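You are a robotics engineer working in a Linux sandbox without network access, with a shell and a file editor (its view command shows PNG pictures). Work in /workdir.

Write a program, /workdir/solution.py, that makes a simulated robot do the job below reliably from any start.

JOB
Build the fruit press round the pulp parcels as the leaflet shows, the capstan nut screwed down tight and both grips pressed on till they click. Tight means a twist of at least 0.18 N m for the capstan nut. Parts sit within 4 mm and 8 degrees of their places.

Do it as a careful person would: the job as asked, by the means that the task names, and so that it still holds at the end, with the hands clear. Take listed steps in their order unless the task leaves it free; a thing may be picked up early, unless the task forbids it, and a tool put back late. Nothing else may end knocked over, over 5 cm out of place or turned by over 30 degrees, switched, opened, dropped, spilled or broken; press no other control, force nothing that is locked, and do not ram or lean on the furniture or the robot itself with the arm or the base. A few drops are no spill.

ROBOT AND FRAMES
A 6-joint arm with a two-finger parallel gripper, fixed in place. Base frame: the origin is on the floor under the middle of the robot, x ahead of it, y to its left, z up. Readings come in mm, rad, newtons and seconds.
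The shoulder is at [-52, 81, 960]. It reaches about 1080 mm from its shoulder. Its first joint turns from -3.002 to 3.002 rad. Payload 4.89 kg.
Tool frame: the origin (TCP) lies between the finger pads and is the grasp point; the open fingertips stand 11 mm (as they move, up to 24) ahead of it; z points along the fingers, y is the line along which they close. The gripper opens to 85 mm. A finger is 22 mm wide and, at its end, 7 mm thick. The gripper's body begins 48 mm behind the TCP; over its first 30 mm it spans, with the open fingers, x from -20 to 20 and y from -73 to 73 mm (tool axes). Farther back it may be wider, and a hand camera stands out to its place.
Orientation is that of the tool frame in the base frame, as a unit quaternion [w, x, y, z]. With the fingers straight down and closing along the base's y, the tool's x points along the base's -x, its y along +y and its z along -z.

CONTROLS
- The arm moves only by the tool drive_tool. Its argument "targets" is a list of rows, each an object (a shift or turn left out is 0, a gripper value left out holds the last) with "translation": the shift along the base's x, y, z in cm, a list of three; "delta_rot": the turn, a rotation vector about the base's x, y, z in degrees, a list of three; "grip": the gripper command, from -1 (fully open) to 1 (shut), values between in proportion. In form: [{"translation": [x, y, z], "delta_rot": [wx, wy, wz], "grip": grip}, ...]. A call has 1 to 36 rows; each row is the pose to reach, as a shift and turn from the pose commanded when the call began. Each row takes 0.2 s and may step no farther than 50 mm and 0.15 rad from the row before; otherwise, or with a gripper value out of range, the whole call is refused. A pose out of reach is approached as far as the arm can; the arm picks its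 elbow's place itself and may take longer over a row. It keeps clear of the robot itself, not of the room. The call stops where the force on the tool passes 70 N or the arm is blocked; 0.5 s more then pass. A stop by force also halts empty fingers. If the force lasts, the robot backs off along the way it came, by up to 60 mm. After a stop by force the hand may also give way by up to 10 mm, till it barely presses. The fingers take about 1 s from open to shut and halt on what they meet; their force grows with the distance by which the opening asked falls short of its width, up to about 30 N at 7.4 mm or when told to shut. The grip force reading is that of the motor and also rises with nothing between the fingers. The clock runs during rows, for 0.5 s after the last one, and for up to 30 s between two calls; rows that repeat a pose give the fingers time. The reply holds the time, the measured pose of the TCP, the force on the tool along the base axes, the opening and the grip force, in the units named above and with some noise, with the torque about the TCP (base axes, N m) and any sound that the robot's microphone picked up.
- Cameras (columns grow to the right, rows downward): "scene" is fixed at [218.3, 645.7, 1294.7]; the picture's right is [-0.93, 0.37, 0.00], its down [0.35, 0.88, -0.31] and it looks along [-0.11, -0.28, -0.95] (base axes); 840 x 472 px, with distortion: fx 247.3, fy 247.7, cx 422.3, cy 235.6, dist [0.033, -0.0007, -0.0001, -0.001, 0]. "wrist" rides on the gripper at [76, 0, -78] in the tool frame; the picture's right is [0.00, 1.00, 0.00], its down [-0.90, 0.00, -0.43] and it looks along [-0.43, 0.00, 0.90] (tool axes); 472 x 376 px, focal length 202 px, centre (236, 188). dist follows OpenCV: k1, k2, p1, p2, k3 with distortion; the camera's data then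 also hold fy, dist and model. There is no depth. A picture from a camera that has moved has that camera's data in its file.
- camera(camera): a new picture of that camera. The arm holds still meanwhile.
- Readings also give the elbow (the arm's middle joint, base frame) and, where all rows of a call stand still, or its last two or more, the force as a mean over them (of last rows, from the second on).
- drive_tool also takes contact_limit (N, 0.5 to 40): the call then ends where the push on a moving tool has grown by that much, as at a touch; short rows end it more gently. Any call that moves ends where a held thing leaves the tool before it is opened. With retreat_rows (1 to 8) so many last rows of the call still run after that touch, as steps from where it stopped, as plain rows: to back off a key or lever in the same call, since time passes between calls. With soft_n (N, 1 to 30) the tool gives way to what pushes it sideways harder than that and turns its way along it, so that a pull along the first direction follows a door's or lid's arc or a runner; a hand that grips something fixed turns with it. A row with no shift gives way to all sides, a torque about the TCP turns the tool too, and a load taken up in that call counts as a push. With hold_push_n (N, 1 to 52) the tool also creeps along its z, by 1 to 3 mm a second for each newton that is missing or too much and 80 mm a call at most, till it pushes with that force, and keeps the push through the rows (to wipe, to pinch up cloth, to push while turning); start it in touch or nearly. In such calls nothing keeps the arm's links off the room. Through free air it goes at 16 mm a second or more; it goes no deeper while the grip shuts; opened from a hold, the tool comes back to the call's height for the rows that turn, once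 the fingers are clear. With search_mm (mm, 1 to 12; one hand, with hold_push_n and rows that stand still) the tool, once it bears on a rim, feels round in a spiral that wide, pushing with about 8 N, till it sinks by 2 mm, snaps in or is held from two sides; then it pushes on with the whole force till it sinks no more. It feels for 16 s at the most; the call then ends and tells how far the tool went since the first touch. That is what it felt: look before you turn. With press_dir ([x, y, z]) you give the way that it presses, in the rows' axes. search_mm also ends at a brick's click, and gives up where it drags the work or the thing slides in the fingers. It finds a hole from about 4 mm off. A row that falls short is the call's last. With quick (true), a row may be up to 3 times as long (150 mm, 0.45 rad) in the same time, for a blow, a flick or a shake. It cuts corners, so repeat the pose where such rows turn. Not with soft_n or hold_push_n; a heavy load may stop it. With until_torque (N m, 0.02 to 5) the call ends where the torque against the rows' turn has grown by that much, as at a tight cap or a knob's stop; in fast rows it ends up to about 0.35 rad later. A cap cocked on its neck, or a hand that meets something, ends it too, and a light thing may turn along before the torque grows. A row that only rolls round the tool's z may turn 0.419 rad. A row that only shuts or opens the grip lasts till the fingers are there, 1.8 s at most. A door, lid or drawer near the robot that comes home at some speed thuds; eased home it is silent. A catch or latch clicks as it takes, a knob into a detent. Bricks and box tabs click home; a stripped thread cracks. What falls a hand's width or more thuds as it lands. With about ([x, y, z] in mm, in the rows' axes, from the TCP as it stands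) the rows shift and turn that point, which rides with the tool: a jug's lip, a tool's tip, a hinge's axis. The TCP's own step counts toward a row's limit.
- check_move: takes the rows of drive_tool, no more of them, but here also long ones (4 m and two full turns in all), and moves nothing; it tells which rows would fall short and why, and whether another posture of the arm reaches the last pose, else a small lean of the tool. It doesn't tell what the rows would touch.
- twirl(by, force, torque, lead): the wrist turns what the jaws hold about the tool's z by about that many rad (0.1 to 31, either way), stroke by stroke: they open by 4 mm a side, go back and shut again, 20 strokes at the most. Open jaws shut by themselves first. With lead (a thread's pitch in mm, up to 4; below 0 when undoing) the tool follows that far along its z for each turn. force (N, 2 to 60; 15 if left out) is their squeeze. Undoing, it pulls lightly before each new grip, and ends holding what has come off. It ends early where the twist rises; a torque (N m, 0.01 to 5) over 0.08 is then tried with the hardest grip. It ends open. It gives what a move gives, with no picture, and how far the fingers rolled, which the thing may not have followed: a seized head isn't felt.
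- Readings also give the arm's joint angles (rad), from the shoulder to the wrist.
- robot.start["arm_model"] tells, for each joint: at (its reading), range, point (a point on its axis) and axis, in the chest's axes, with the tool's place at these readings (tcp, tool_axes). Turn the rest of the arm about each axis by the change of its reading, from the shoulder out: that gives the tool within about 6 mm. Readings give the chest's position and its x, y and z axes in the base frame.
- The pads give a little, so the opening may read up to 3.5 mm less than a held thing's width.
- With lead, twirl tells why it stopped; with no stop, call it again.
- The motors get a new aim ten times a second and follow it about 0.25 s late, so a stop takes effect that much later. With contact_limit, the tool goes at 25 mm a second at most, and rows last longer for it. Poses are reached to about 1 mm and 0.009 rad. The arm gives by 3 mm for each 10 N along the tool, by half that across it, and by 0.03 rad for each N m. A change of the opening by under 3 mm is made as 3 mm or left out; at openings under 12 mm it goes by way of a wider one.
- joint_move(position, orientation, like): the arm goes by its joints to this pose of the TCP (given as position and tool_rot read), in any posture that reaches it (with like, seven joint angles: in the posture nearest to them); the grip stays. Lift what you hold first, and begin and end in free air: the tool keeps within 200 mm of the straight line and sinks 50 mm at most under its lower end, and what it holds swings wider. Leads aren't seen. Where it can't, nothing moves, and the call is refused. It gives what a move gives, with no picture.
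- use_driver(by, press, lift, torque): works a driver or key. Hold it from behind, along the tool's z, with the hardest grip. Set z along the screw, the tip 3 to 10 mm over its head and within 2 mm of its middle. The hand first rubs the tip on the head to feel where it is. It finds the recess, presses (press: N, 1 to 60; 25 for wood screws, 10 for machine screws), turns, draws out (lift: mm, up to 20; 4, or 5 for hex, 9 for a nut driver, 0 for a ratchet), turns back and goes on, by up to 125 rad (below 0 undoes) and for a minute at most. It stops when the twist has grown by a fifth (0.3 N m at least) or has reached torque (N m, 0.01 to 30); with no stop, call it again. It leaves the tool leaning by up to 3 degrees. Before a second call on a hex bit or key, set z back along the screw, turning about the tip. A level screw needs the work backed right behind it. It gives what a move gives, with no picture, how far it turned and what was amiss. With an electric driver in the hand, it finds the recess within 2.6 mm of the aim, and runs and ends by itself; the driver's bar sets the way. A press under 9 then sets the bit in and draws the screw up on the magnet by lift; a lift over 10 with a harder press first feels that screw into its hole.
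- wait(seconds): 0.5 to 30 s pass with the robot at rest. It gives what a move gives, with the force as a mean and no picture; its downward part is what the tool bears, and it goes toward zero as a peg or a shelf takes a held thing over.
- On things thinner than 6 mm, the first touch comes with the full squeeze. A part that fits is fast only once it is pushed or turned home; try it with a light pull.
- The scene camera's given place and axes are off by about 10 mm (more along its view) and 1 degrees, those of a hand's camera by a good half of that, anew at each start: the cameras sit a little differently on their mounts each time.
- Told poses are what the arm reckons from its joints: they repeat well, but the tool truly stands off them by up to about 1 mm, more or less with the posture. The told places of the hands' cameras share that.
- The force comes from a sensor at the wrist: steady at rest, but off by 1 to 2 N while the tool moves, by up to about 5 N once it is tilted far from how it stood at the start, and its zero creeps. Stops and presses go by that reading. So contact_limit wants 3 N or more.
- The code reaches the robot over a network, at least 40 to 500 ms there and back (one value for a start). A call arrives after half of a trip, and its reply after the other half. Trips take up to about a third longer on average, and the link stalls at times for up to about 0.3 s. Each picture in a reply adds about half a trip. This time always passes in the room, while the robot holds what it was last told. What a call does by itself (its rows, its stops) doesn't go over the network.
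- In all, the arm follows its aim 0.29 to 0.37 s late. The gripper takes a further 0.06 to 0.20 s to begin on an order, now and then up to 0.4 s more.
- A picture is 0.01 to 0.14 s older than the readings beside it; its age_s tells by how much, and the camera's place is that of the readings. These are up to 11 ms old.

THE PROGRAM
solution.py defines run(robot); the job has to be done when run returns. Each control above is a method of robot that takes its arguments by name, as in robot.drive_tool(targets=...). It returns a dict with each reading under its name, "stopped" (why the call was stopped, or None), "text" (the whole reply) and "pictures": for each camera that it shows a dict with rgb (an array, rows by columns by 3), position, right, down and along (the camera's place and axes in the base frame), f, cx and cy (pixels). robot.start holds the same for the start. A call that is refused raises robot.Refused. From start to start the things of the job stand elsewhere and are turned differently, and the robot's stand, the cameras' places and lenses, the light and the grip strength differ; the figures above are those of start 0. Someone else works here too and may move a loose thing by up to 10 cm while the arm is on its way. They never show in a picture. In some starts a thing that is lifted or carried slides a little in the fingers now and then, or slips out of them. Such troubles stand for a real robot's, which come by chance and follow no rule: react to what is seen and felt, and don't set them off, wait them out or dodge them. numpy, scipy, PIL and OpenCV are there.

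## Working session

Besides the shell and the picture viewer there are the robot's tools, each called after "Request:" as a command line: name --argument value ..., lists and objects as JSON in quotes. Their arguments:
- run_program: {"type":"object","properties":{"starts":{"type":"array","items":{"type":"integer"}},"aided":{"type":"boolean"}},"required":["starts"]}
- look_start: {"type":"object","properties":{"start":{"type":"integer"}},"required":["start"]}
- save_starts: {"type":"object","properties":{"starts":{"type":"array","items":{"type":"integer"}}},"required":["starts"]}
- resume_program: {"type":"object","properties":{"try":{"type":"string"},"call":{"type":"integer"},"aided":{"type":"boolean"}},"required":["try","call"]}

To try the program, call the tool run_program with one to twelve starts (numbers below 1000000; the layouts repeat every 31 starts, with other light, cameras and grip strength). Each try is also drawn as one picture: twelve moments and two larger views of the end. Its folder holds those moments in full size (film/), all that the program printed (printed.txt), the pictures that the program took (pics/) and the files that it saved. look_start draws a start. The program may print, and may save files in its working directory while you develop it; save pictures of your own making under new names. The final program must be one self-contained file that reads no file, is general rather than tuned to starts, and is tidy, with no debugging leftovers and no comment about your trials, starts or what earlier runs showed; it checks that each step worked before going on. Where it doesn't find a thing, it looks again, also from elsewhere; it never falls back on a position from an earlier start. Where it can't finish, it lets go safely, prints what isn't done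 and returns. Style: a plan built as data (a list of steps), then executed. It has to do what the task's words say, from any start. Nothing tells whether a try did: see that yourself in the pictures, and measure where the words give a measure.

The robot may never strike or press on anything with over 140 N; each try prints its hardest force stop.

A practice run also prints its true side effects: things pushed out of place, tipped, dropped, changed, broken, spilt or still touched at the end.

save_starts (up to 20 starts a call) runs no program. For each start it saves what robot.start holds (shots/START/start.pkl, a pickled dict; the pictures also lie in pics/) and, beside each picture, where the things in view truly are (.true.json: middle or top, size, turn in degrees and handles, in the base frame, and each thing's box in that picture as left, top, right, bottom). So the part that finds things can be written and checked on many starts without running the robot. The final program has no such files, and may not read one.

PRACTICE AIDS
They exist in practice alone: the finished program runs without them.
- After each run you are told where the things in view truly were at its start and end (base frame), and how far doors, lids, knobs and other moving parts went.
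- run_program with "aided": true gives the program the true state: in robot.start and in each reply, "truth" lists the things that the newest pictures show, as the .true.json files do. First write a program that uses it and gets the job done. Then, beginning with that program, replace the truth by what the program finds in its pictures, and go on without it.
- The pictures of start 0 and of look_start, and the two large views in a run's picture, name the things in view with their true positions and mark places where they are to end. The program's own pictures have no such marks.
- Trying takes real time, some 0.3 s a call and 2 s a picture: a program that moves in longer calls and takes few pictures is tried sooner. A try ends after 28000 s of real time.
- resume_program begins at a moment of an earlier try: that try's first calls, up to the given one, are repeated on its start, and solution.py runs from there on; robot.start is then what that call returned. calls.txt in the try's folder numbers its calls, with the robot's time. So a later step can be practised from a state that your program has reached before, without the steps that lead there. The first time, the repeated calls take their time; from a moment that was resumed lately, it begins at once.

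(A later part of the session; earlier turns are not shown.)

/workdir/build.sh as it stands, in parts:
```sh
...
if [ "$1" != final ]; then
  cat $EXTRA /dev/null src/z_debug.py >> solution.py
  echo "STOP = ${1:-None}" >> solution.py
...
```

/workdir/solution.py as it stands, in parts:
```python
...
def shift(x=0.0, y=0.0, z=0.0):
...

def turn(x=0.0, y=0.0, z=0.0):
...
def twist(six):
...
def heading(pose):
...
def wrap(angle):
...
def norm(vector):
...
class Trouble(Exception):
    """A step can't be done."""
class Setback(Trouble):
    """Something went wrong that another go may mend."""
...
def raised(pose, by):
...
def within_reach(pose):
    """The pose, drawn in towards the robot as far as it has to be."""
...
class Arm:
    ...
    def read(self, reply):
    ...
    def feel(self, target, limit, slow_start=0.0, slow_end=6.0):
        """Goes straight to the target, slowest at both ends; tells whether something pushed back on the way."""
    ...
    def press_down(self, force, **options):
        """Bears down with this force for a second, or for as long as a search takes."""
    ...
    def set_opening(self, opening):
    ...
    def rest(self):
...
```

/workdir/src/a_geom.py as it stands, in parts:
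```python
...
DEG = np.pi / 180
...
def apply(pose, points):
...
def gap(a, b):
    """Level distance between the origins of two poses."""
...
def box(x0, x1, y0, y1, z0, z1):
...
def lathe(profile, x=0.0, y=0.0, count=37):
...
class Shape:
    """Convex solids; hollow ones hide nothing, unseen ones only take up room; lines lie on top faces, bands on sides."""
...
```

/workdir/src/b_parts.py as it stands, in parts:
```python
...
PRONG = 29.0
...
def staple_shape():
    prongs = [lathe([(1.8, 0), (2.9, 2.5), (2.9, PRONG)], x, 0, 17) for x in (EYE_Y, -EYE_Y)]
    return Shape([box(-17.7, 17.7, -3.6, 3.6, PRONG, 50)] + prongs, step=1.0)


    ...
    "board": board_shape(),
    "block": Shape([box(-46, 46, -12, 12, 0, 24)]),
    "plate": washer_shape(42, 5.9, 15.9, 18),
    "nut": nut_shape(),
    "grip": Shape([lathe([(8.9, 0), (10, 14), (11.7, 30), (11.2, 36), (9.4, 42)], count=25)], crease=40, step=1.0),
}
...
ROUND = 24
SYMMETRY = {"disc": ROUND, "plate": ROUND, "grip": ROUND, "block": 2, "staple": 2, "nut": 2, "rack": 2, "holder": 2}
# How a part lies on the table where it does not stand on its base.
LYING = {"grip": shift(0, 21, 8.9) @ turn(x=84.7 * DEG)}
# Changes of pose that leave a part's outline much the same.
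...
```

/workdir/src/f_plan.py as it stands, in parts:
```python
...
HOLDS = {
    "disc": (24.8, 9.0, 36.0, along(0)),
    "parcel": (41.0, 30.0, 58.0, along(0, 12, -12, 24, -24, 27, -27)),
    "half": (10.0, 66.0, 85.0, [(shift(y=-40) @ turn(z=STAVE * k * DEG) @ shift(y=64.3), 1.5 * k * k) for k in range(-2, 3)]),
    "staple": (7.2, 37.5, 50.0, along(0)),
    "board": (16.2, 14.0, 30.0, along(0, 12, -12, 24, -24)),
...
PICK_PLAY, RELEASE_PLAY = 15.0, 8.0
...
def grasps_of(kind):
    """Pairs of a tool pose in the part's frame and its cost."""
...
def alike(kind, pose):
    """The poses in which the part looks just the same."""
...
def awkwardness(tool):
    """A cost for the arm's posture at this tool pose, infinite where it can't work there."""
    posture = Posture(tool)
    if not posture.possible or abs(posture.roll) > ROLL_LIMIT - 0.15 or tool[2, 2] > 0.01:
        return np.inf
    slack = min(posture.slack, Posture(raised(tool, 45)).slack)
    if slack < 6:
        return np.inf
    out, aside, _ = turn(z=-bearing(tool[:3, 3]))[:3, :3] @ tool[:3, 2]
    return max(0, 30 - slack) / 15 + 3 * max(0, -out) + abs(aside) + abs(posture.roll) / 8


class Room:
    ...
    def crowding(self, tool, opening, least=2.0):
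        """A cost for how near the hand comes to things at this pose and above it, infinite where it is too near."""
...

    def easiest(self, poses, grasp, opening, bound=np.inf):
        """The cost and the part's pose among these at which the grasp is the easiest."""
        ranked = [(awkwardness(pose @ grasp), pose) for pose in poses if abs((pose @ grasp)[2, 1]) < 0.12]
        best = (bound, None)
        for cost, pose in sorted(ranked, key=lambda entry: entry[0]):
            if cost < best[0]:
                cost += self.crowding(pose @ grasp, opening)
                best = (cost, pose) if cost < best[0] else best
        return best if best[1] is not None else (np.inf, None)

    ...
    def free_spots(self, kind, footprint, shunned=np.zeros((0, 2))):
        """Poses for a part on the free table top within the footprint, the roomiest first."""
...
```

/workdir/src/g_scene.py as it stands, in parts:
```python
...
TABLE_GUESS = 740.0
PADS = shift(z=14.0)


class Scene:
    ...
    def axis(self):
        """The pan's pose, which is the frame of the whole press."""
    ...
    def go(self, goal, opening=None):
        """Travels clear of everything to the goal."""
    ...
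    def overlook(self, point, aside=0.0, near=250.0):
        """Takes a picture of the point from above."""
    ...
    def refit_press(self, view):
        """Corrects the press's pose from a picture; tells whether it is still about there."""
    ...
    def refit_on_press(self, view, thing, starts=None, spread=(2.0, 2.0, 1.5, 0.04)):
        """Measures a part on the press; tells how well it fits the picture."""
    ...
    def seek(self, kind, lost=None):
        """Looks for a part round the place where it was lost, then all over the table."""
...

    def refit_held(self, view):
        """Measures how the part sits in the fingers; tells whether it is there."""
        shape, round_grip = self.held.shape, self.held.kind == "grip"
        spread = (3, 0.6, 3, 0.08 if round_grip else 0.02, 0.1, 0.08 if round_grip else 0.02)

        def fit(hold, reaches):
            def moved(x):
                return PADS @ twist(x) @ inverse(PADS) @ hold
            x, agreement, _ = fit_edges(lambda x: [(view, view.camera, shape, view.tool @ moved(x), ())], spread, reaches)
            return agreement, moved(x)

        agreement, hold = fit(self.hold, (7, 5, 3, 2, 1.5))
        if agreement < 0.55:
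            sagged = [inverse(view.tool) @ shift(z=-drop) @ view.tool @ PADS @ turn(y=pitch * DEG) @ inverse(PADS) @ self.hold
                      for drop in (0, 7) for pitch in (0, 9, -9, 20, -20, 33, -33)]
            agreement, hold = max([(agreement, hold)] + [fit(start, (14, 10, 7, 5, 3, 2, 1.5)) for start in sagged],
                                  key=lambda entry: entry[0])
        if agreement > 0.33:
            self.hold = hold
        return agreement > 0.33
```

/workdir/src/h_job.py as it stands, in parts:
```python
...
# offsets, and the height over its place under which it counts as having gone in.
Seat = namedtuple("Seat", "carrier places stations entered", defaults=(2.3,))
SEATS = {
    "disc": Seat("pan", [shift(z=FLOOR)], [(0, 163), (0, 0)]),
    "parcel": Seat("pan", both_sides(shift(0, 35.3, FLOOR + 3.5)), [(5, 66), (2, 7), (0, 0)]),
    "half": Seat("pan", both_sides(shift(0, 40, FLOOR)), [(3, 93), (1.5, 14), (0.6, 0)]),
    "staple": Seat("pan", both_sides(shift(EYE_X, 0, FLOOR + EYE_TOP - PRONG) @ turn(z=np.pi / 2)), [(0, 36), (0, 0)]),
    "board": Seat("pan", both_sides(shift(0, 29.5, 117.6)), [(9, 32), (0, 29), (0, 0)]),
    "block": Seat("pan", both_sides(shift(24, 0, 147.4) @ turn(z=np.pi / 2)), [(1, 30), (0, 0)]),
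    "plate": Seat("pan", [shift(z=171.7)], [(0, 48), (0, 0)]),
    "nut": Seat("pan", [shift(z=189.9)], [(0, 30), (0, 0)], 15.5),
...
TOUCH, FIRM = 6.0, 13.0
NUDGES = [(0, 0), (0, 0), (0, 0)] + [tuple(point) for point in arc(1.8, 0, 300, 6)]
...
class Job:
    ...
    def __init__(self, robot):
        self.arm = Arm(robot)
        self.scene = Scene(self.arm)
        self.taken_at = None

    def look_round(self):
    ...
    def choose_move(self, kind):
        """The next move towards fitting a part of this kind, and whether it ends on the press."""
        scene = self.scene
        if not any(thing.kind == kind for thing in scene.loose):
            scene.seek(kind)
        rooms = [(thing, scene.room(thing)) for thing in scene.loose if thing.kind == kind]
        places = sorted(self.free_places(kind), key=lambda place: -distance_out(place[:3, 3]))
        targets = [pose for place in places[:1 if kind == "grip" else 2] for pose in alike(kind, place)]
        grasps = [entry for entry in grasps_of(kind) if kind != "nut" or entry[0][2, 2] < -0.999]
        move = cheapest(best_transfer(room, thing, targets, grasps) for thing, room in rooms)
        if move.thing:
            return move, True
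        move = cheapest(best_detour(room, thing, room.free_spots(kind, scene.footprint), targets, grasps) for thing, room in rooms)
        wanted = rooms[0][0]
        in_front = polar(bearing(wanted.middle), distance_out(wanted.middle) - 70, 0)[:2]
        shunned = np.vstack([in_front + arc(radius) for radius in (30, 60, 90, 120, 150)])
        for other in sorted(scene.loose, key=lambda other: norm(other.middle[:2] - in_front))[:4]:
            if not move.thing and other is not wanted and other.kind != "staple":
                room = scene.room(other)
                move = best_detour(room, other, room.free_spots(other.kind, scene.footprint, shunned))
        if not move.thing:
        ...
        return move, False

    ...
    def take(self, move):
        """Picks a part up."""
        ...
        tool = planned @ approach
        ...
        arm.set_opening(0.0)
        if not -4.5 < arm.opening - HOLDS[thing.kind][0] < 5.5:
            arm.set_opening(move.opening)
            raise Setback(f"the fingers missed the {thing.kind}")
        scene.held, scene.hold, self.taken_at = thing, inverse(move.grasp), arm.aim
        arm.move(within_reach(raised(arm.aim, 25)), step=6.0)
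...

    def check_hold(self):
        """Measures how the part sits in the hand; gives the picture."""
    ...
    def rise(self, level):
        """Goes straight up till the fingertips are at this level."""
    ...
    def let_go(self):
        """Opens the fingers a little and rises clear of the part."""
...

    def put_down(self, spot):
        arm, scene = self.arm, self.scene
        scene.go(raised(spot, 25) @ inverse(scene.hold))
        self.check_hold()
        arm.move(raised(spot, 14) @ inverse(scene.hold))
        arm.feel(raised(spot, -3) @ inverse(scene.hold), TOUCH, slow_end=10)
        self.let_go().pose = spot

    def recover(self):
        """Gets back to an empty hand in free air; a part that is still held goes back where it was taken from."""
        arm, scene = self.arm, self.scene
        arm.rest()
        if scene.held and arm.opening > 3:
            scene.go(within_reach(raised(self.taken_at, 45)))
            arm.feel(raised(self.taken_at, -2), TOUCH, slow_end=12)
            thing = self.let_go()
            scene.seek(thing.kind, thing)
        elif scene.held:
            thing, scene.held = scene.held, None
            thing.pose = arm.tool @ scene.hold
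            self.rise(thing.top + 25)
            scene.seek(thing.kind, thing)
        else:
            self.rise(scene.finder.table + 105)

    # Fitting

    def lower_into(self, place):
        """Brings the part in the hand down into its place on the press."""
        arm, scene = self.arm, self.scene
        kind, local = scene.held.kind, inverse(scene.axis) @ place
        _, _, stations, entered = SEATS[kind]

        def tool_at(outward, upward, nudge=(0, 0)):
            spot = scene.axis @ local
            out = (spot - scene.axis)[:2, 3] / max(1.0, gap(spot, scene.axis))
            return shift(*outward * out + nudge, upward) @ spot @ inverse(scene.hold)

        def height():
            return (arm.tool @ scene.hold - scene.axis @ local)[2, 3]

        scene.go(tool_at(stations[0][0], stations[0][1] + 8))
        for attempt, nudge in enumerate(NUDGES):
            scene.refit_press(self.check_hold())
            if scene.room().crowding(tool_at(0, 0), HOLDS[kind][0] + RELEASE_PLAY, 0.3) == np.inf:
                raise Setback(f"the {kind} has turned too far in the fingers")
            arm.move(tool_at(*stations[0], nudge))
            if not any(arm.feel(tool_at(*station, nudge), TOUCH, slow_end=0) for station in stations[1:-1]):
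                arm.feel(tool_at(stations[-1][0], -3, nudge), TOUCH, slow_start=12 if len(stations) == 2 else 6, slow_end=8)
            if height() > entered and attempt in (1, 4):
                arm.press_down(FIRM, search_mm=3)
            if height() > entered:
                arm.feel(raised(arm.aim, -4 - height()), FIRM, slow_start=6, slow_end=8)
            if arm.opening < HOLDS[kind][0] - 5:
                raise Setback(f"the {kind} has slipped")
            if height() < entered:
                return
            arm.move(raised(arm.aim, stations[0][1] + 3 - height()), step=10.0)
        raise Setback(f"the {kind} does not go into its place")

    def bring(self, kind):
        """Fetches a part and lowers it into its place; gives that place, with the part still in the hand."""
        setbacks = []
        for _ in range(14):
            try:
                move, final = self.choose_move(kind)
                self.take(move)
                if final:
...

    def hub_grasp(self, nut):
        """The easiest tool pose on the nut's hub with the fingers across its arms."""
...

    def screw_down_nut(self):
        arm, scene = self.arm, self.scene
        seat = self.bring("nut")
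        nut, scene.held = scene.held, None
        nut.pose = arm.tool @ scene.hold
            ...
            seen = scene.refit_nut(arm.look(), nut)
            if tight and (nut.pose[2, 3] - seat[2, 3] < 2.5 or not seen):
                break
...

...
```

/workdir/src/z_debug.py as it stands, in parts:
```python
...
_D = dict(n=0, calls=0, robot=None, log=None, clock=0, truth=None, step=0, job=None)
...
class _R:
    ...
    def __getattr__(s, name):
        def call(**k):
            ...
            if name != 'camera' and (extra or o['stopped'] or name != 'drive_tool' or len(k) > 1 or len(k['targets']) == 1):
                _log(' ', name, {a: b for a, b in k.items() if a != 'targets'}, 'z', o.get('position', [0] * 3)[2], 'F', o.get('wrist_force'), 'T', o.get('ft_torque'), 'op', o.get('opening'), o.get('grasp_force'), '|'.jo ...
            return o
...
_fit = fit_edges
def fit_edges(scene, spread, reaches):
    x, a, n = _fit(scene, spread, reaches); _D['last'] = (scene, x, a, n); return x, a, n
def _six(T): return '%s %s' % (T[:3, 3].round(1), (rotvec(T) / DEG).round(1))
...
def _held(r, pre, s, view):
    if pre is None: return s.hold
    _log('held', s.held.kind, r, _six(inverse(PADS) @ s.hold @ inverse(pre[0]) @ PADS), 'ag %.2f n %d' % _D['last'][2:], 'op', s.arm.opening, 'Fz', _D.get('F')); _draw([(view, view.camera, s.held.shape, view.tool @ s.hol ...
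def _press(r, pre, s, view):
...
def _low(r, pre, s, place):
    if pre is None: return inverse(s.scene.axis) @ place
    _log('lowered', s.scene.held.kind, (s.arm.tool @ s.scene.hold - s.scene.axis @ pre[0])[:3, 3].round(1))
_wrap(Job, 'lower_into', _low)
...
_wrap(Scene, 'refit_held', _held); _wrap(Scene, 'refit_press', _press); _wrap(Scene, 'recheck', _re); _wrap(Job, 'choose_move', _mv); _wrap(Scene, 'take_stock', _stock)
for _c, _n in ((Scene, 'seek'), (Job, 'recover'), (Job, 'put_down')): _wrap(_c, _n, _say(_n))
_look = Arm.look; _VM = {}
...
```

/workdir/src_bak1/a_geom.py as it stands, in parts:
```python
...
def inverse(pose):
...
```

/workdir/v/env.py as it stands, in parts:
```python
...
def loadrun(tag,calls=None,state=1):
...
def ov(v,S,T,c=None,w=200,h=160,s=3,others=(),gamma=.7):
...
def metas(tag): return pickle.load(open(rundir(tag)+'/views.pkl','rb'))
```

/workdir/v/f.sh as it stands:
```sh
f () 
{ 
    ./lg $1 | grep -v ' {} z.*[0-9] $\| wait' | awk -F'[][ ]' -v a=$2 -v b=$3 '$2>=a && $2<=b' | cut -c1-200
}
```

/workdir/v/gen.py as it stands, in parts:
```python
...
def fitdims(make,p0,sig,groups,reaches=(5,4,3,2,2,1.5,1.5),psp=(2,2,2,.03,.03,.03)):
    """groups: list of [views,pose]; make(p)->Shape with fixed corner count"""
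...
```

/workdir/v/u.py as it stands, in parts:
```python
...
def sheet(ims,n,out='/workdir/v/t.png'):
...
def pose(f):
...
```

View /workdir/v/t.png

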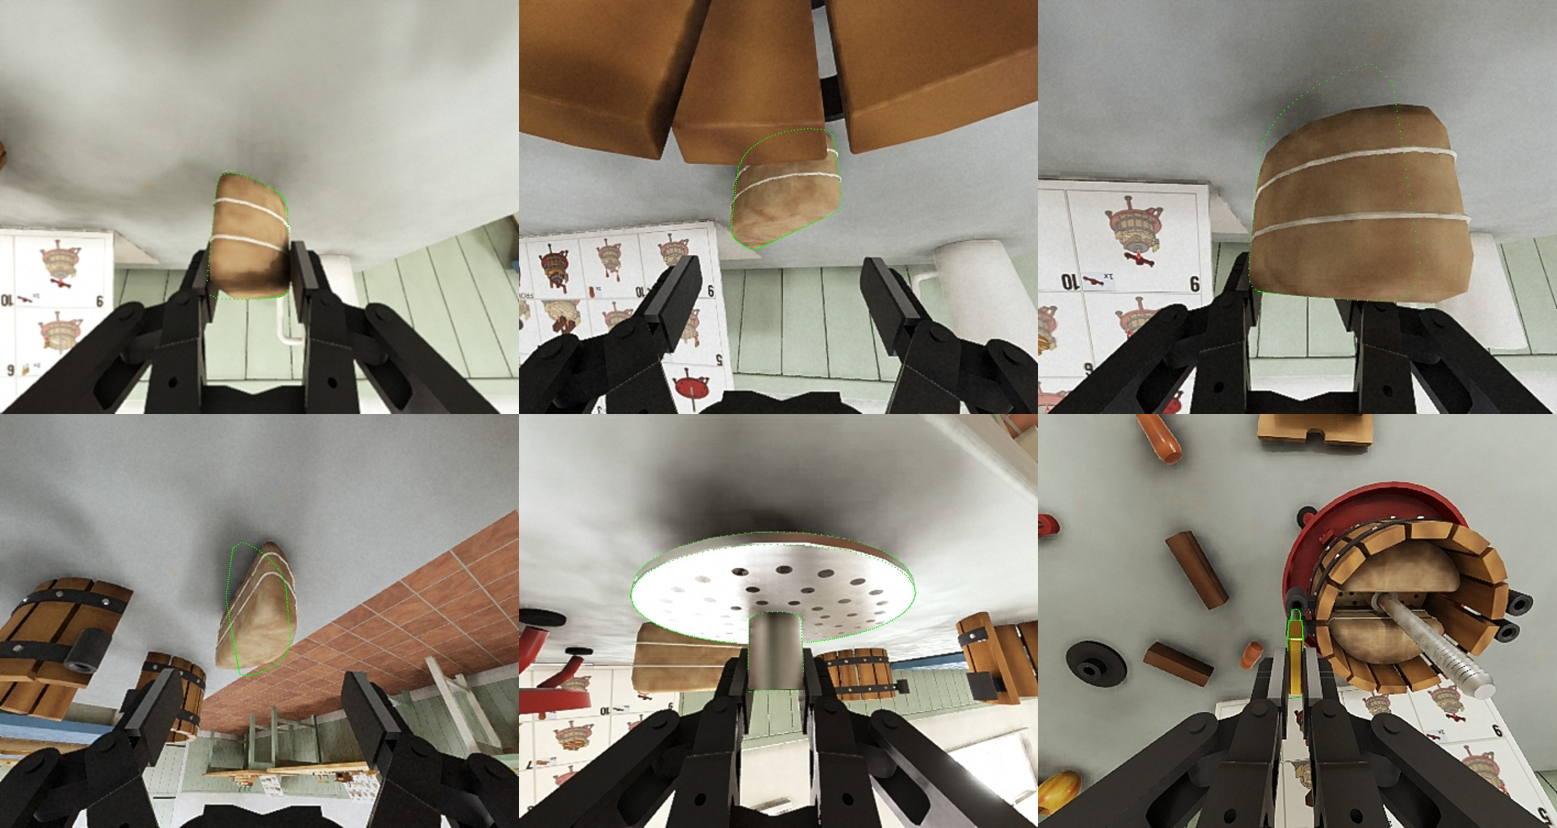

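```bash
cd /workdir && grep -h until_torque runs/023*/log.txt | cut -c1-170; grep -h "twirl" runs/023*/log.txt | cut -c1-12,50-175 | head -12; python3 - <<'E'
import glob,re,collections,numpy as np
np.set_printoptions(precision=1,suppress=True,linewidth=200)
D=collections.defaultdict(list)
for f in glob.glob('/workdir/runs/023*/log.txt'):
    k=0
    for l in open(f):
        w=l.split()
        if w[2]=='recheck':k=0
        if w[2]=='held':
            b=re.findall(r'\[([^\]]*)\]',l)[1:]
            if k<2:D[w[3],k].append([float(x) for x in (b[0]+' '+b[1]).split()])
            k+=1
for k in sorted(D): print(k,np.median(D[k],0),np.median(np.abs(D[k]-np.median(D[k],0)),0))
E
cat v/gen.py
```

```text
[366 846s]   drive_tool {'until_torque': 0.32} z 966.2 F [1.0, -0.8, 0.5] T [0.09, 0.14, -0.04] op 28.4 27.6 stopped in row 4: the torque grew by the amount asked; the co
[417 960s]   drive_tool {'until_torque': 0.32} z 965.3 F [1.1, 0.3, 1.2] T [0.06, 0.11, -0.04] op 28.9 25.8 stopped in row 4: the torque grew by the amount asked; the com
[344 948s]   drive_tool {'until_torque': 0.32} z 965.7 F [0.4, -0.7, 0.7] T [0.0, 0.07, -0.06] op 28.5 26.8 stopped in row 4: the torque grew by the amount asked; the com
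[428 968s]   drive_tool {'until_torque': 0.32} z 966.7 F [0.0, 0.7, 1.8] T [-0.01, 0.1, 0.05] op 28.3 42.7 stopped in row 4: the torque grew by the amount asked; the comm
[292 622s]  e': 0.32} z 972.3 F [0.7, -1.0, 0.5] T [0.14, 0.1, 0.02] op 44.4 0.2 mean force: [0.84, -1.06, 0.22]|fingers rolled: 19.007|st
[295 688s]  e': 0.32} z 968.2 F [0.0, -0.1, 0.2] T [-0.01, 0.0, 0.01] op 44.4 0.2 mean force: [-0.27, 0.02, 0.29]|fingers rolled: 16.406|s
[298 717s]  e': 0.32} z 966.3 F [-0.3, -0.2, -0.3] T [0.04, -0.03, -0.01] op 43.6 0.0 mean force: [-0.2, -0.18, -0.19]|fingers rolled: 2.5
[351 742s]  e': 0.32} z 974.1 F [-0.4, 0.2, 0.2] T [0.01, -0.07, -0.01] op 44.5 0.0 mean force: [-0.46, 0.03, 0.32]|fingers rolled: 18.326
[354 809s]  e': 0.32} z 969.3 F [-0.1, -0.3, 0.1] T [0.08, -0.03, -0.01] op 44.5 0.1 mean force: [-0.18, -0.17, 0.2]|fingers rolled: 15.70
[357 850s]  e': 0.32} z 968.2 F [0.0, 0.2, 0.2] T [0.04, -0.03, 0.0] op 43.7 0.0 mean force: [-0.07, -0.14, 0.33]|fingers rolled: 4.695|st
[279 722s]  e': 0.32} z 969.7 F [0.4, 0.7, 0.4] T [-0.08, 0.06, 0.01] op 44.3 0.1 mean force: [-0.1, 0.68, 0.34]|fingers rolled: 19.007|st
[282 790s]  e': 0.32} z 966.7 F [-0.1, 0.3, 0.2] T [0.0, -0.01, 0.01] op 44.3 0.0 mean force: [-0.02, 0.45, 0.23]|fingers rolled: 16.581|s
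[285 820s]  e': 0.32} z 966.0 F [-0.3, 0.3, 0.2] T [-0.01, -0.02, 0.03] op 43.7 0.0 mean force: [-0.15, 0.31, 0.43]|fingers rolled: 2.548|
[303 650s]  e': 0.32} z 972.5 F [0.5, 0.3, 1.5] T [-0.09, 0.06, 0.01] op 43.9 0.0 mean force: [0.36, -0.02, 1.36]|fingers rolled: 19.007|s
[306 715s]  e': 0.32} z 967.6 F [0.4, 0.4, 2.0] T [-0.11, 0.05, 0.03] op 43.9 0.1 mean force: [0.31, 0.67, 1.86]|fingers rolled: 16.232|st
[309 744s]  e': 0.32} z 965.9 F [0.1, 0.3, 1.1] T [-0.08, 0.03, 0.04] op 43.6 0.0 mean force: [-0.17, 0.33, 1.11]|fingers rolled: 2.251|st
('block', 0) [-1.1  0.   0.9  0.  -0.2 -0.1] [0.4 0.3 0.5 0.  0.2 0.3]
('block', 1) [0.  0.  0.  0.  0.2 0. ] [0.2 0.  0.3 0.1 0.2 0. ]
('board', 0) [-0.2  0.   0.2 -0.1  0.1 -0.1] [0.2 0.3 0.2 0.1 0.2 0.2]
('board', 1) [ 0.2  0.1 -0.1  0.1  0.1 -0.2] [0.1 0.1 0.2 0.2 0.3 0.1]
('disc', 0) [-0.1 -0.1 -0.4  0.1 -0.2 -0.1] [0.4 0.3 0.2 0.2 0.3 0.1]
('disc', 1) [0.  0.  0.  0.  0.1 0. ] [0.  0.1 0.1 0.1 0.1 0. ]
('grip', 0) [ 0.1 -0.2 -0.5  0.   3.7 -0.5] [0.7 0.1 0.5 0.3 0.8 0.1]
('grip', 1) [ 0.   0.   0.1 -0.1  0.4  0.2] [0.7 0.1 0.9 0.2 0.7 0.3]
('half', 0) [-0.1  0.  -0.1 -0.1  0.   0. ] [0.3 0.3 0.2 0.8 0.1 0.3]
('half', 1) [0.  0.  0.1 0.1 0.  0. ] [0.  0.  0.  0.1 0.  0. ]
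('nut', 0) [ 0.3  0.  -0.3  0.2 -0.3  0. ] [0.2 0.3 0.2 0.1 0.1 0.1]
('nut', 1) [ 0.3  0.  -0.1  0.   0.2 -0.1] [0.1 0.  0.2 0.1 0.1 0.1]
('parcel', 0) [-0.6  0.  -0.5  0.2  1.1 -0.1] [0.4 0.4 0.7 0.2 0.8 0.6]
('parcel', 1) [ 0.  -0.1  0.  -0.1  0.1  0. ] [0.1 0.1 0.2 0.2 0.4 0.1]
('plate', 0) [ 0.3  0.1  0.3  0.  -0.1  0. ] [0.1 0.3 0.1 0.2 0.1 0. ]
('plate', 1) [ 0.   0.  -0.1  0.1  0.   0. ] [0.  0.  0.2 0.1 0.2 0. ]
('staple', 0) [-0.8  0.1  1.3  0.3  0.8  0.1] [0.3 0.1 0.6 0.3 0.3 0.2]
('staple', 1) [ 0.7  0.1  0.2 -0.1 -0.8  0.2] [0.3 0.1 0.6 0.2 0.7 0.1]
from env import *
from scipy.optimize import least_squares
def mkview(f):
    d=pickle.load(open(f,'rb'));q=d['tool_rot'];T=shift(*d['position']);T[:3,:3]=Rotation.from_quat([q[1],q[2],q[3],q[0]]).as_matrix()
    v=View(d['pictures']['wrist'],T,d['opening']);v.camera=v.told@twist(np.array([5.31,-1.38,7.14,.0049,.0026,.0036]));return v
def fitdims(make,p0,sig,groups,reaches=(5,4,3,2,2,1.5,1.5),psp=(2,2,2,.03,.03,.03)):
    """groups: list of [views,pose]; make(p)->Shape with fixed corner count"""
    p=np.array(p0,float);G=len(groups);X=np.zeros((G,6));n=len(p)
    for reach in reaches:
        S=make(p);J=[(make(p+1e-2*np.eye(n)[i]).corners-S.corners)/1e-2 for i in range(n)];J=np.array(J);obs=[]
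        for g,(vs,T) in enumerate(groups):
            Q=T@twist(X[g])
            for v in vs:
                ix=v.visible(S,Q);px,nr,c=v.find_edges(apply(Q,S.points[ix]),S.tangents[ix]@Q[:3,:3].T,reach);obs.append((g,v,ix,px,nr,np.sqrt(c**2/(c**2+64))))
        def res(z):
            C=S.corners+np.tensordot(z[:n]-p,J,1);P=C[S.ends[:,0]]*(1-S.share)+C[S.ends[:,1]]*S.share;x=z[n:].reshape(G,6)
            return np.concatenate([((v.project(apply(groups[g][1]@twist(x[g]),P[ix]))-px)*nr).sum(1)*w for g,v,ix,px,nr,w in obs]+[.5*(z[:n]-p0)/sig,.5*(x/psp).ravel()])
        r=least_squares(res,np.r_[p,X.ravel()],loss='cauchy',f_scale=max(.4,.25*reach),max_nfev=12,x_scale='jac');p=r.x[:n];X=r.x[n:].reshape(G,6)
    print('inl',(np.abs(r.fun)<.7).mean().round(3));return p,[T@twist(x) for (vs,T),x in zip(groups,X)]
```

```bash
cd /workdir/v && cat > t6.py <<'E'
from gen import *
ims=[];G=[]
for tag in ('023_start2','023_start5','023_start6','023_start7'):
    M=metas(tag);ns=[n for n in M if M[n]['held']=='grip']
    first=[n for n in ns if M[max(k for k in M if k<n)]['held'] is None][:2]
    V,st=loadrun(tag,ns)
    for n in first:
        v=V[n];T=v.tool@v.meta['hold'];G.append(([v],T))
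        ims.append(ov(v,'grip',T,w=70,h=90,s=5))
u.sheet(ims,4)
pickle.dump([(dict(rgb=v.rgb),) for (v,),T in G],open('/tmp/x.pkl','wb'))
E
python3 t6.py
```

```text
(no output)
```

View /workdir/v/t.png

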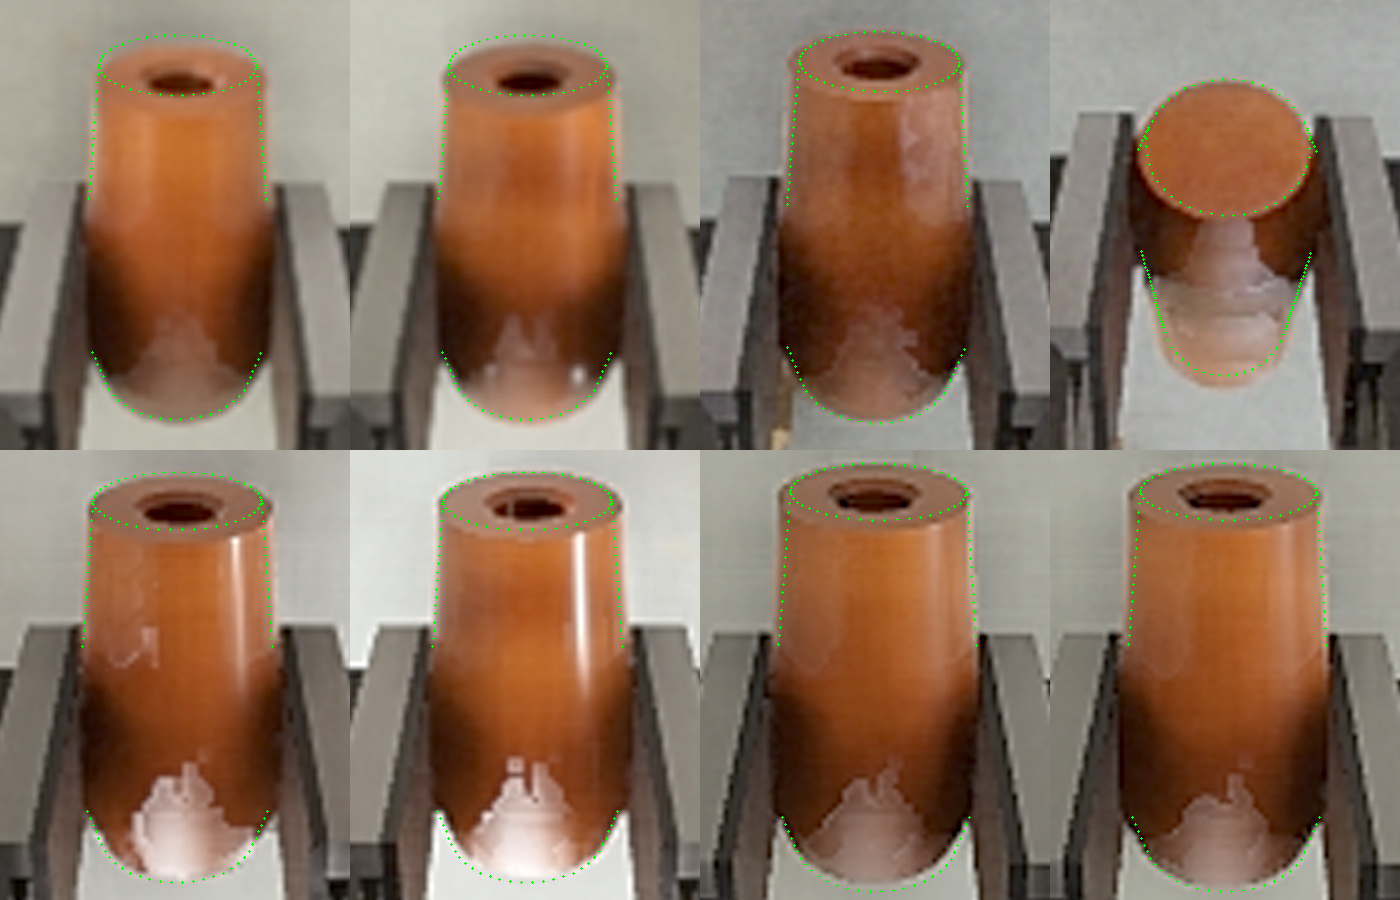

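```bash
cd /workdir/v && cat > t6.py <<'E'
from gen import *
def groups(kind,tags=('023_start2','023_start5','023_start6','023_start7')):
    G=[]
    for tag in tags:
        M=metas(tag);ks=sorted(M);ns=[(a,b) for a,b in zip(ks,ks[1:]) if M[b]['held']==kind and M[a]['held'] is None][:2]
        V,st=loadrun(tag,[n for p in ns for n in p])
        for a,b in ns:
            v=V[b];G.append(([v],v.tool@v.meta['hold']))
            w=V[a];T=min((T for k,T in v.meta['things']['loose'] if k==kind),key=lambda T:gap(T,v.tool));G.append(([w],T))
    return G
if __name__=='__main__':
  G=groups('grip')
  make=lambda p:Shape([lathe([(p[0],0),(p[1],p[5]),(p[2],p[6]),(p[3],p[7]),(p[4],p[8])],count=25)],crease=40,step=1.0)
  p0=np.array([9.4,10.5,11.8,11.3,9.4,14,29,37,42.]);p,Ts=fitdims(make,p0,np.array([1,1,1,1,1,.01,3,3,1]),G,psp=(.7,.7,.7,.03,.03,.03),reaches=(3,2,2,1.5,1.5));print(p.round(2))
  for (vs,T0),T in zip(G,Ts): print((apply(T,(0,0,25))-apply(T0,(0,0,25))).round(1),(np.arccos(T[2,2])/DEG).round(1))
  S=make(p);u.sheet([ov(vs[0],S,T,w=70,h=90,s=4) for (vs,_),T in list(zip(G,Ts))[:10]],5)
  G=groups('block');p,Ts=fitdims(lambda p:Shape([box(-p[0],p[0],-p[1],p[1],0,p[2])]),np.array([46,12,24.]),np.ones(3),G,psp=(.7,.7,.7,.01,.01,.02),reaches=(3,2,1.5));print(p.round(2))
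  def mk(p):
    return Shape([box(-p[0],p[0],-p[1],p[1],p[2],p[3])]+[lathe([(p[4],p[7]),(p[5],p[7]+2.5),(p[5],p[2])],x,0,17) for x in (p[6],-p[6])],step=1.0)
  G=groups('staple')[::2];p,Ts=fitdims(mk,np.array([17.7,3.6,29,50,1.8,2.9,11.6,0]),np.ones(8)*.7,G,psp=(.7,.7,.7,.01,.01,.02),reaches=(3,2,1.5));print(p.round(2))
E
python3 t6.py
```

```text
inl 0.936
[ 9.61 10.5  11.66 11.39  9.55 14.   30.51 35.8  40.92]
[-0.5 -2.5 -1.5] 79.3
[-0.4 -0.9 -0.4] 85.8
[0.  1.1 0.8] 86.3
[ 0.6  1.4 -1. ] 86.0
[-0.3  0.3  1. ] 85.8
[-0.1 -1.  -0.7] 86.1
[-0.9  2.   1.8] 85.3
[ 0.1  0.2 -0.6] 86.1
[0.7 0.2 0.2] 86.2
[ 1.  -0.2 -0.6] 86.3
[0.2 0.4 0.1] 86.4
[ 0.6  0.  -1. ] 86.5
[ 0.3 -0.5 -0.3] 86.6
[ 0.6 -0.3 -0.7] 87.1
[ 0.1 -0.4  0.4] 85.5
[ 0.8 -0.2  0.1] 84.8
inl 0.98
[45.8  11.88 23.37]
inl 0.908
[17.12  3.58 28.88 50.25  1.06  2.28 11.7  -0.14]
```

View /workdir/v/t.png

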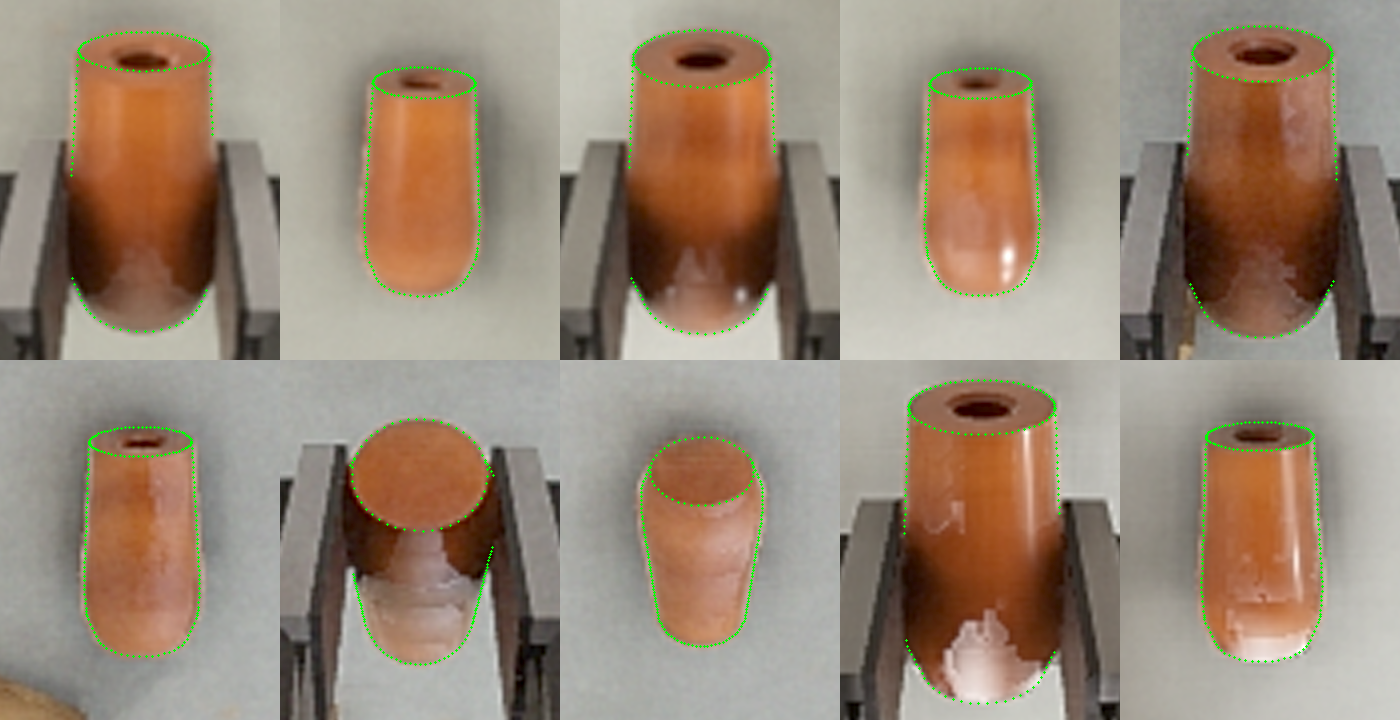

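```bash
cd /workdir && python3 - <<'E'
def sub(p,*pairs):
    s=open(p).read()
    for a,b in pairs:
        assert a in s,(p,a)
        s=s.replace(a,b)
    open(p,'w').write(s)
def between(p,a,b,new):
    s=open(p).read();i=s.index(a);j=s.index(b,i) if b else len(s);open(p,'w').write(s[:i]+new+s[j:])
open('/workdir/v/ed.py','w').write('''def sub(p,*pairs):
    p='/workdir/src/'+p;s=open(p).read()
    for a,b in pairs:
        assert a in s,(p,a)
        s=s.replace(a,b)
    open(p,'w').write(s)
def between(p,a,b,new):
    p='/workdir/src/'+p;s=open(p).read();i=s.index(a);j=s.index(b,i) if b else len(s);open(p,'w').write(s[:i]+new+s[j:])
''')
sub('src/b_parts.py',
 ('[(8.9, 0), (10, 14), (11.7, 30), (11.2, 36), (9.4, 42)]','[(9.6, 0), (10.55, 14), (11.7, 30.5), (11.4, 36), (9.55, 41.3)]'),
 ('shift(0, 21, 8.9) @ turn(x=84.7 * DEG)','shift(0, 21, 9.6) @ turn(x=86.1 * DEG)'),
 ('box(-46, 46, -12, 12, 0, 24)','box(-45.8, 45.8, -11.85, 11.85, 0.2, 23.7)'),
 ('[(1.8, 0), (2.9, 2.5), (2.9, PRONG)]','[(1.2, 0), (2.4, 2.5), (2.4, PRONG)]'),('box(-17.7, 17.7, -3.6','box(-17.3, 17.3, -3.6'))
sub('src/f_plan.py',
 ('    return max(0, 30 - slack) / 15 + 3 * max(0, -out)','    return max(0, 30 - slack) / 15 + 4 * max(0, tool[2, 2] + 0.5) + 3 * max(0, -out)'),
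 ('def easiest(self, poses, grasp, opening, bound=np.inf):','def easiest(self, poses, grasp, opening, bound=np.inf, least=2.0):'),
 ('cost += self.crowding(pose @ grasp, opening)','cost += self.crowding(pose @ grasp, opening, least)'))
between('src/g_scene.py','    def refit_held',None,'''    def refit_held(self, view):
        """Measures how the part sits in the fingers; tells whether it is there."""
        swivel = 0.08 if self.held.kind == "grip" else 0.03

        def fit(hold, reaches, depth=3.0, pitch=0.1):
            def moved(x):
                return SIGHT @ twist(x) @ inverse(SIGHT) @ hold
            x, agreement, _ = fit_edges(lambda x: [(view, view.camera, self.held.shape, view.tool @ moved(x), ())],
                                        (3, 0.6, depth, swivel, pitch, swivel), reaches)
            return agreement, moved(x), x

        agreement, hold, x = fit(self.hold, (7, 5, 3, 2, 1.5))
        if agreement < 0.55:
            down = -view.tool[2, :3]
            changes = [shift(*drop * down) @ turn(y=pitch * DEG) for drop in (0, 7) for pitch in (0, 9, -9, 20, -20, 33, -33)]
            changes += [turn(*yaw * DEG * down) for yaw in (10, -10, 20, -20, 30, -30, 40, -40)]
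            fits = [fit(PADS @ change @ inverse(PADS) @ self.hold, (14, 10, 7, 5, 3, 2, 1.5)) for change in changes]
            agreement, hold, _ = max([(agreement, hold, x)] + fits, key=lambda entry: entry[0])
        elif (np.abs(x[[0, 2, 4]]) < (1.5, 2.5, 0.05)).all():
            # It has not slid, so the grasp tells its distance and pitch better than the picture does.
            _, hold, _ = fit(self.hold, (4, 3, 2, 1.5), 0.35, 0.008)
        if agreement > 0.4:
            self.hold = hold
        return agreement > 0.4
''')
sub('src/g_scene.py',('PADS = shift(z=14.0)\n','# The middle of the pads in the tool frame, and the same with z along the camera\'s line of sight.\nPADS = shift(z=14.0)\nSIGHT = PADS @ turn(y=-40 * DEG)\n'))
sub('src/h_job.py',
 ('Seat = namedtuple("Seat", "carrier places stations entered", defaults=(2.3,))','Seat = namedtuple("Seat", "carrier places stations entered")'),
 ('[(0, 163), (0, 0)]),','[(0, 163), (0, 0)], 8.0),'),('(2, 7), (0, 0)]),','(2, 7), (0, 0)], 6.0),'),('(0.6, 0)]),','(0.6, 0)], 2.5),'),
 ('[(0, 36), (0, 0)]),','[(0, 36), (0, 0)], 9.0),'),('(0, 29), (0, 0)]),','(0, 29), (0, 0)], 4.0),'),('[(1, 30), (0, 0)]),','[(1, 30), (0, 0)], 3.5),'),
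 ('[(0, 48), (0, 0)]),','[(0, 48), (0, 0)], 6.0),'),
 ('        self.taken_at = None\n','        self.move, self.failed = None, []\n'),
 ('''        grasps = [entry for entry in grasps_of(kind) if kind != "nut" or entry[0][2, 2] < -0.999]
''','''        grasps = [(grasp, cost + 2.5 * sum(grasp is other for other in self.failed))
                  for grasp, cost in grasps_of(kind) if kind != "nut" or grasp[2, 2] < -0.999]
'''),
 ('''        if not -4.5 < arm.opening - HOLDS[thing.kind][0] < 5.5:
            arm.set_opening(move.opening)
''','''        if not HOLDS[thing.kind][0] - 4.5 < arm.opening < move.opening - 9:
            arm.set_opening(move.opening)
            self.failed.append(move.grasp)
'''),
 ('scene.held, scene.hold, self.taken_at = thing, inverse(move.grasp), arm.aim','scene.held, scene.hold, self.move = thing, inverse(move.grasp), move._replace(source=arm.aim @ inverse(move.grasp))'),
 )
between('src/h_job.py','    def put_down','    # Fitting','''    def put_down(self, spot):
        """Sets the part in the hand on the table, at this spot if the hand can get there."""
        arm, scene = self.arm, self.scene
        kind, room = scene.held.kind, scene.room()
        for place in itertools.chain([spot], room.free_spots(kind, scene.footprint)):
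            spot = room.easiest(alike(kind, place), inverse(scene.hold), arm.opening + RELEASE_PLAY, least=0.5)[1]
            if spot is not None:
                break
        else:
            raise Setback(f"there is no room to put the {kind} down")
        scene.go(raised(spot, 25) @ inverse(scene.hold))
        self.check_hold()
        arm.move(raised(spot, 14) @ inverse(scene.hold))
        arm.feel(raised(spot, -3) @ inverse(scene.hold), TOUCH, slow_end=10)
        self.let_go().pose = spot

    def recover(self):
        """Gets back to an empty hand in free air; a part that is still held goes back where it was taken from."""
        arm, scene = self.arm, self.scene
        arm.rest()
        if scene.held and arm.opening > 3:
            self.failed.append(self.move.grasp)
            taken_at = self.move.source @ self.move.grasp
            scene.go(within_reach(raised(taken_at, 45)))
            arm.feel(raised(taken_at, -2), TOUCH, slow_end=12)
            thing = self.let_go()
            scene.seek(thing.kind, thing)
        elif scene.held:
            thing, scene.held = scene.held, None
            thing.pose = arm.tool @ scene.hold
            self.rise(thing.top + 25)
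            scene.seek(thing.kind, thing)
        else:
            self.rise(scene.finder.table + 105)

''')
between('src/h_job.py','    def lower_into','    def hub_grasp','''    def lower_into(self, place):
        """Brings the part in the hand down into its place on the press; gives that place in the press's frame."""
        arm, scene = self.arm, self.scene
        kind, local = scene.held.kind, inverse(scene.axis) @ place
        _, _, stations, entered = SEATS[kind]
        width = HOLDS[kind][0]

        def tool_at(outward, upward, nudge=(0, 0)):
            spot = scene.axis @ local
            out = (spot - scene.axis)[:2, 3] / max(1.0, gap(spot, scene.axis))
            return shift(*outward * out + nudge, upward) @ spot @ inverse(scene.hold)

        def height():
            return (arm.tool @ scene.hold - scene.axis @ local)[2, 3]

        scene.go(tool_at(stations[0][0], stations[0][1] + 8))
        for attempt, nudge in enumerate(NUDGES):
            scene.refit_press(self.check_hold())
            room = scene.room()
            if room.crowding(tool_at(0, 0), width + RELEASE_PLAY, 0.3) == np.inf:
                _, place = room.easiest(alike(kind, scene.axis @ local), inverse(scene.hold), width + RELEASE_PLAY, least=1.0)
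                if place is None:
                    raise Setback(f"the {kind} has turned too far in the fingers")
                local = inverse(scene.axis) @ place
                scene.go(tool_at(stations[0][0], stations[0][1] + 8))
                continue
            arm.move(tool_at(*stations[0], nudge))
            if not any(arm.feel(tool_at(*station, nudge), TOUCH, slow_end=0) for station in stations[1:-1]):
                arm.feel(tool_at(stations[-1][0], -3, nudge), TOUCH, slow_start=12 if len(stations) == 2 else 6, slow_end=8)
            if height() > entered and attempt in (1, 4):
                arm.press_down(FIRM, search_mm=3)
            if height() > (entered if kind == "nut" else 2.5):
                arm.feel(raised(arm.aim, -4 - height()), FIRM, slow_start=6, slow_end=8)
            if arm.opening < width - 5:
                raise Setback(f"the {kind} has slipped")
            if height() < entered:
                return local
            arm.move(raised(arm.aim, stations[0][1] + 3 - height()), step=10.0)
        raise Setback(f"the {kind} does not go into its place")

    def bring(self, kind):
        """Fetches a part and lowers it into its place, which it gives in the press's frame; the part is still held."""
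        setbacks = []
        for _ in range(14):
            try:
                move, final = self.choose_move(kind)
                self.take(move)
                if final:
                    return self.lower_into(move.target)
                self.put_down(move.target)
            except Setback as setback:
                setbacks.append(str(setback))
                self.recover()
        raise Trouble(f"the {kind} could not be fitted: " + "; ".join(sorted(set(setbacks))))

    def leave(self, local):
        """Leaves the part in the hand at its place on the press."""
        thing = self.let_go()
        thing.pose = self.scene.axis @ local
        self.scene.loose.remove(thing)
        self.scene.press.append(thing)
        return thing

    def sits_right(self, thing, local):
        """Looks from up to three sides whether the part sits at its place."""
        scene = self.scene
        for aside in np.array([0, 65, -65]) * DEG:
            view = scene.overlook(thing.middle, aside, 230)
            scene.refit_press(view)
            place = scene.axis @ local
            agreement = scene.refit_on_press(view, thing, [place])
            if agreement < 0.55:
                agreement = scene.refit_on_press(view, thing, [raised(place, up) for up in (0, 5, 10, 16)], (4, 4, 3, 0.1))
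            turned = 0 if SYMMETRY.get(thing.kind) == ROUND else wrap(heading(thing.pose) - heading(place))
            if agreement > 0.45 and norm((thing.pose - place)[:3, 3]) < 3.2 and abs(turned) < 6.5 * DEG:
                return True
        return False

    def fit(self, kind):
        """Puts a part in its place on the press."""
        for _ in range(4):
            local = self.bring(kind)
            thing = self.leave(local)
            if self.sits_right(thing, local):
                return
            self.scene.press.remove(thing)
            self.scene.loose.append(thing)
        raise Trouble(f"the {kind} does not stay in its place")

''')
sub('src/h_job.py',('''        seat = self.bring("nut")
''','''        seat = self.bring("nut")[2, 3] + scene.axis[2, 3]
'''),('nut.pose[2, 3] - seat[2, 3] < 2.5','nut.pose[2, 3] - seat < 3'))
sub('src/z_debug.py',("(s.arm.tool @ s.scene.hold - s.scene.axis @ pre[0])","(s.arm.tool @ s.scene.hold - s.scene.axis @ r)"),
 ("    x, a, n = _fit(scene, spread, reaches); _D['last'] = (scene, x, a, n); return x, a, n","    x, a, n = _fit(scene, spread, reaches); _D['last'] = (scene, x, a, n); _D['best'] = max(_D.get('best', 0), a); _D['fits'] = _D.get('fits', 0) + 1; return x, a, n"),
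 ("    if pre is None: return s.hold\n","    if pre is None: _D['best'] = _D['fits'] = 0; return s.hold\n"),
 ("'ag %.2f n %d' % _D['last'][2:], 'op'","'ag %.2f n %d fits %d' % (_D['best'], _D['last'][3], _D['fits']), 'op'"),
 ("(Job, 'recover'), (Job, 'put_down')","(Job, 'recover'), (Job, 'put_down'), (Job, 'sits_right')"),
 ("'z', o.get('position', [0] * 3)[2],","'z', o.get('position', [0] * 3)[2] if 'left the tool' not in o['text'] else o['position'],"))
E
./build.sh; python3 -m pyflakes solution.py 2>/dev/null | head; cat v/t4.py
```

```text
from env import *
import json
SE={'disc':[shift(z=56)],'parcel':[turn(z=a)@shift(0,35,59.5) for a in(0,np.pi)],'half':[turn(z=a)@shift(0,40,56) for a in(0,np.pi)],
'staple':[turn(z=a)@shift(83.5,0,107)@turn(z=np.pi/2) for a in(0,np.pi)],'board':[turn(z=a)@shift(0,29.5,117.5) for a in(0,np.pi)],
'block':[turn(z=a)@shift(24,0,146.7)@turn(z=np.pi/2) for a in(0,np.pi)],'plate':[shift(z=170.6)],'nut':[shift(z=188.5)],'grip':[turn(z=a+1)@shift(55.5,0,198.7) for a in(0,np.pi)]}
def desc(kind,g,src):
    T=src@g;return '%+d'%round(np.degrees(np.arccos(-T[2,2]))*(1 if T[2,0]<=1e-6 else -1))+('' if kind in('disc','plate','nut','grip','staple') else '@%d'%round((g@shift(z=14))[0,3]))
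for s in map(int,sys.argv[1:]):
    tr=json.load(open(f'../shots/{s}/pics/000_scene.true.json'))['things'];TH=[Thing(*true_pose(t)) for t in tr if t['name'] in KIND];t0=time.time()
    for t in TH:
        if t.kind=='grip': t.pose=shift(*apply(t.pose,[0,0,21])[:2],740)@turn(z=heading(t.pose))@LYING['grip']
    pan=TH[0];st=[t for t in TH if t.kind=='staple']
    if not any(t.kind=='holder' for t in TH): H=st[0].pose.copy();H[:3,3]=(st[0].pose+st[1].pose)[:3,3]/2-[0,0,4];TH.append(Thing('holder',H))
    foot=faces_of(np.vstack([apply(t.pose,t.shape.corners)[:,:2] for t in TH if t.kind!='pan']+[apply(pan.pose,ring(90,0))[:,:2]]));area=faces_of(np.array([t.middle[:2] for t in TH]+[SHOULDER[:2]]))
    b=bearing(pan.pose[:3,3]);far=max((apply(t.pose,t.shape.corners)[:,:2]-pan.pose[:2,3])@[np.cos(b),np.sin(b)] for t in TH if t.kind=='pan' for _ in [0]) if 0 else 0
    o=''
    loose=[t for t in TH if t.kind not in('pan','holder')]
    for kind,seats in SE.items():
        seats=[pan.pose@S for S in seats]
        while seats:
            G=[g for g in grasps_of(kind) if kind!='nut' or g[0][2,2]<-.999];tg=[P for S in seats for P in alike(kind,S)]
            c,t,g,src,dst,op=min([best_transfer(Room(740,area,[x for x in TH if x is not t]),t,tg,G) for t in loose if t.kind==kind],key=lambda w:w.cost)
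            if g is None:
                c,t,g,src,dst,op=min([best_detour(Room(740,area,[x for x in TH if x is not t]),t,tg,G,foot) for t in loose if t.kind==kind],key=lambda w:w.cost)
                if g is None:
                    t=[t for t in loose if t.kind==kind][0];R=Room(740,area,[x for x in TH if x is not t]);print(len(R.free_spots(kind,foot)),[(desc(kind,g,P),round(awkwardness(P@g),1),R.arm_is_clear(P@g),R.gaps(P@g,hand_bulk(39)).min().round(1),R.gaps(P@g,hand_bulk(39)).argmin()) for g,_ in G for P in alike(kind,t.pose) if awkwardness(P@g)<9 and R.gaps(P@g,hand_bulk(39)).min()>2][:40])
                    o+=f'{kind} FAIL r={distance_out(t.pose[:3,3]):.0f}|';S=seats.pop();t.pose=S;loose.remove(t);continue
                o+=f'(via {desc(kind,g,src)} op{op:.0f} {c:.0f})';t.pose=dst;continue
            o+=f'{kind[:2]}{desc(kind,g,src)} {c:.0f}|';t.pose=dst;loose.remove(t);seats=[S for S in seats if gap(S,dst)>1]
    print(s,o,round(time.time()-t0),flush=True)
```

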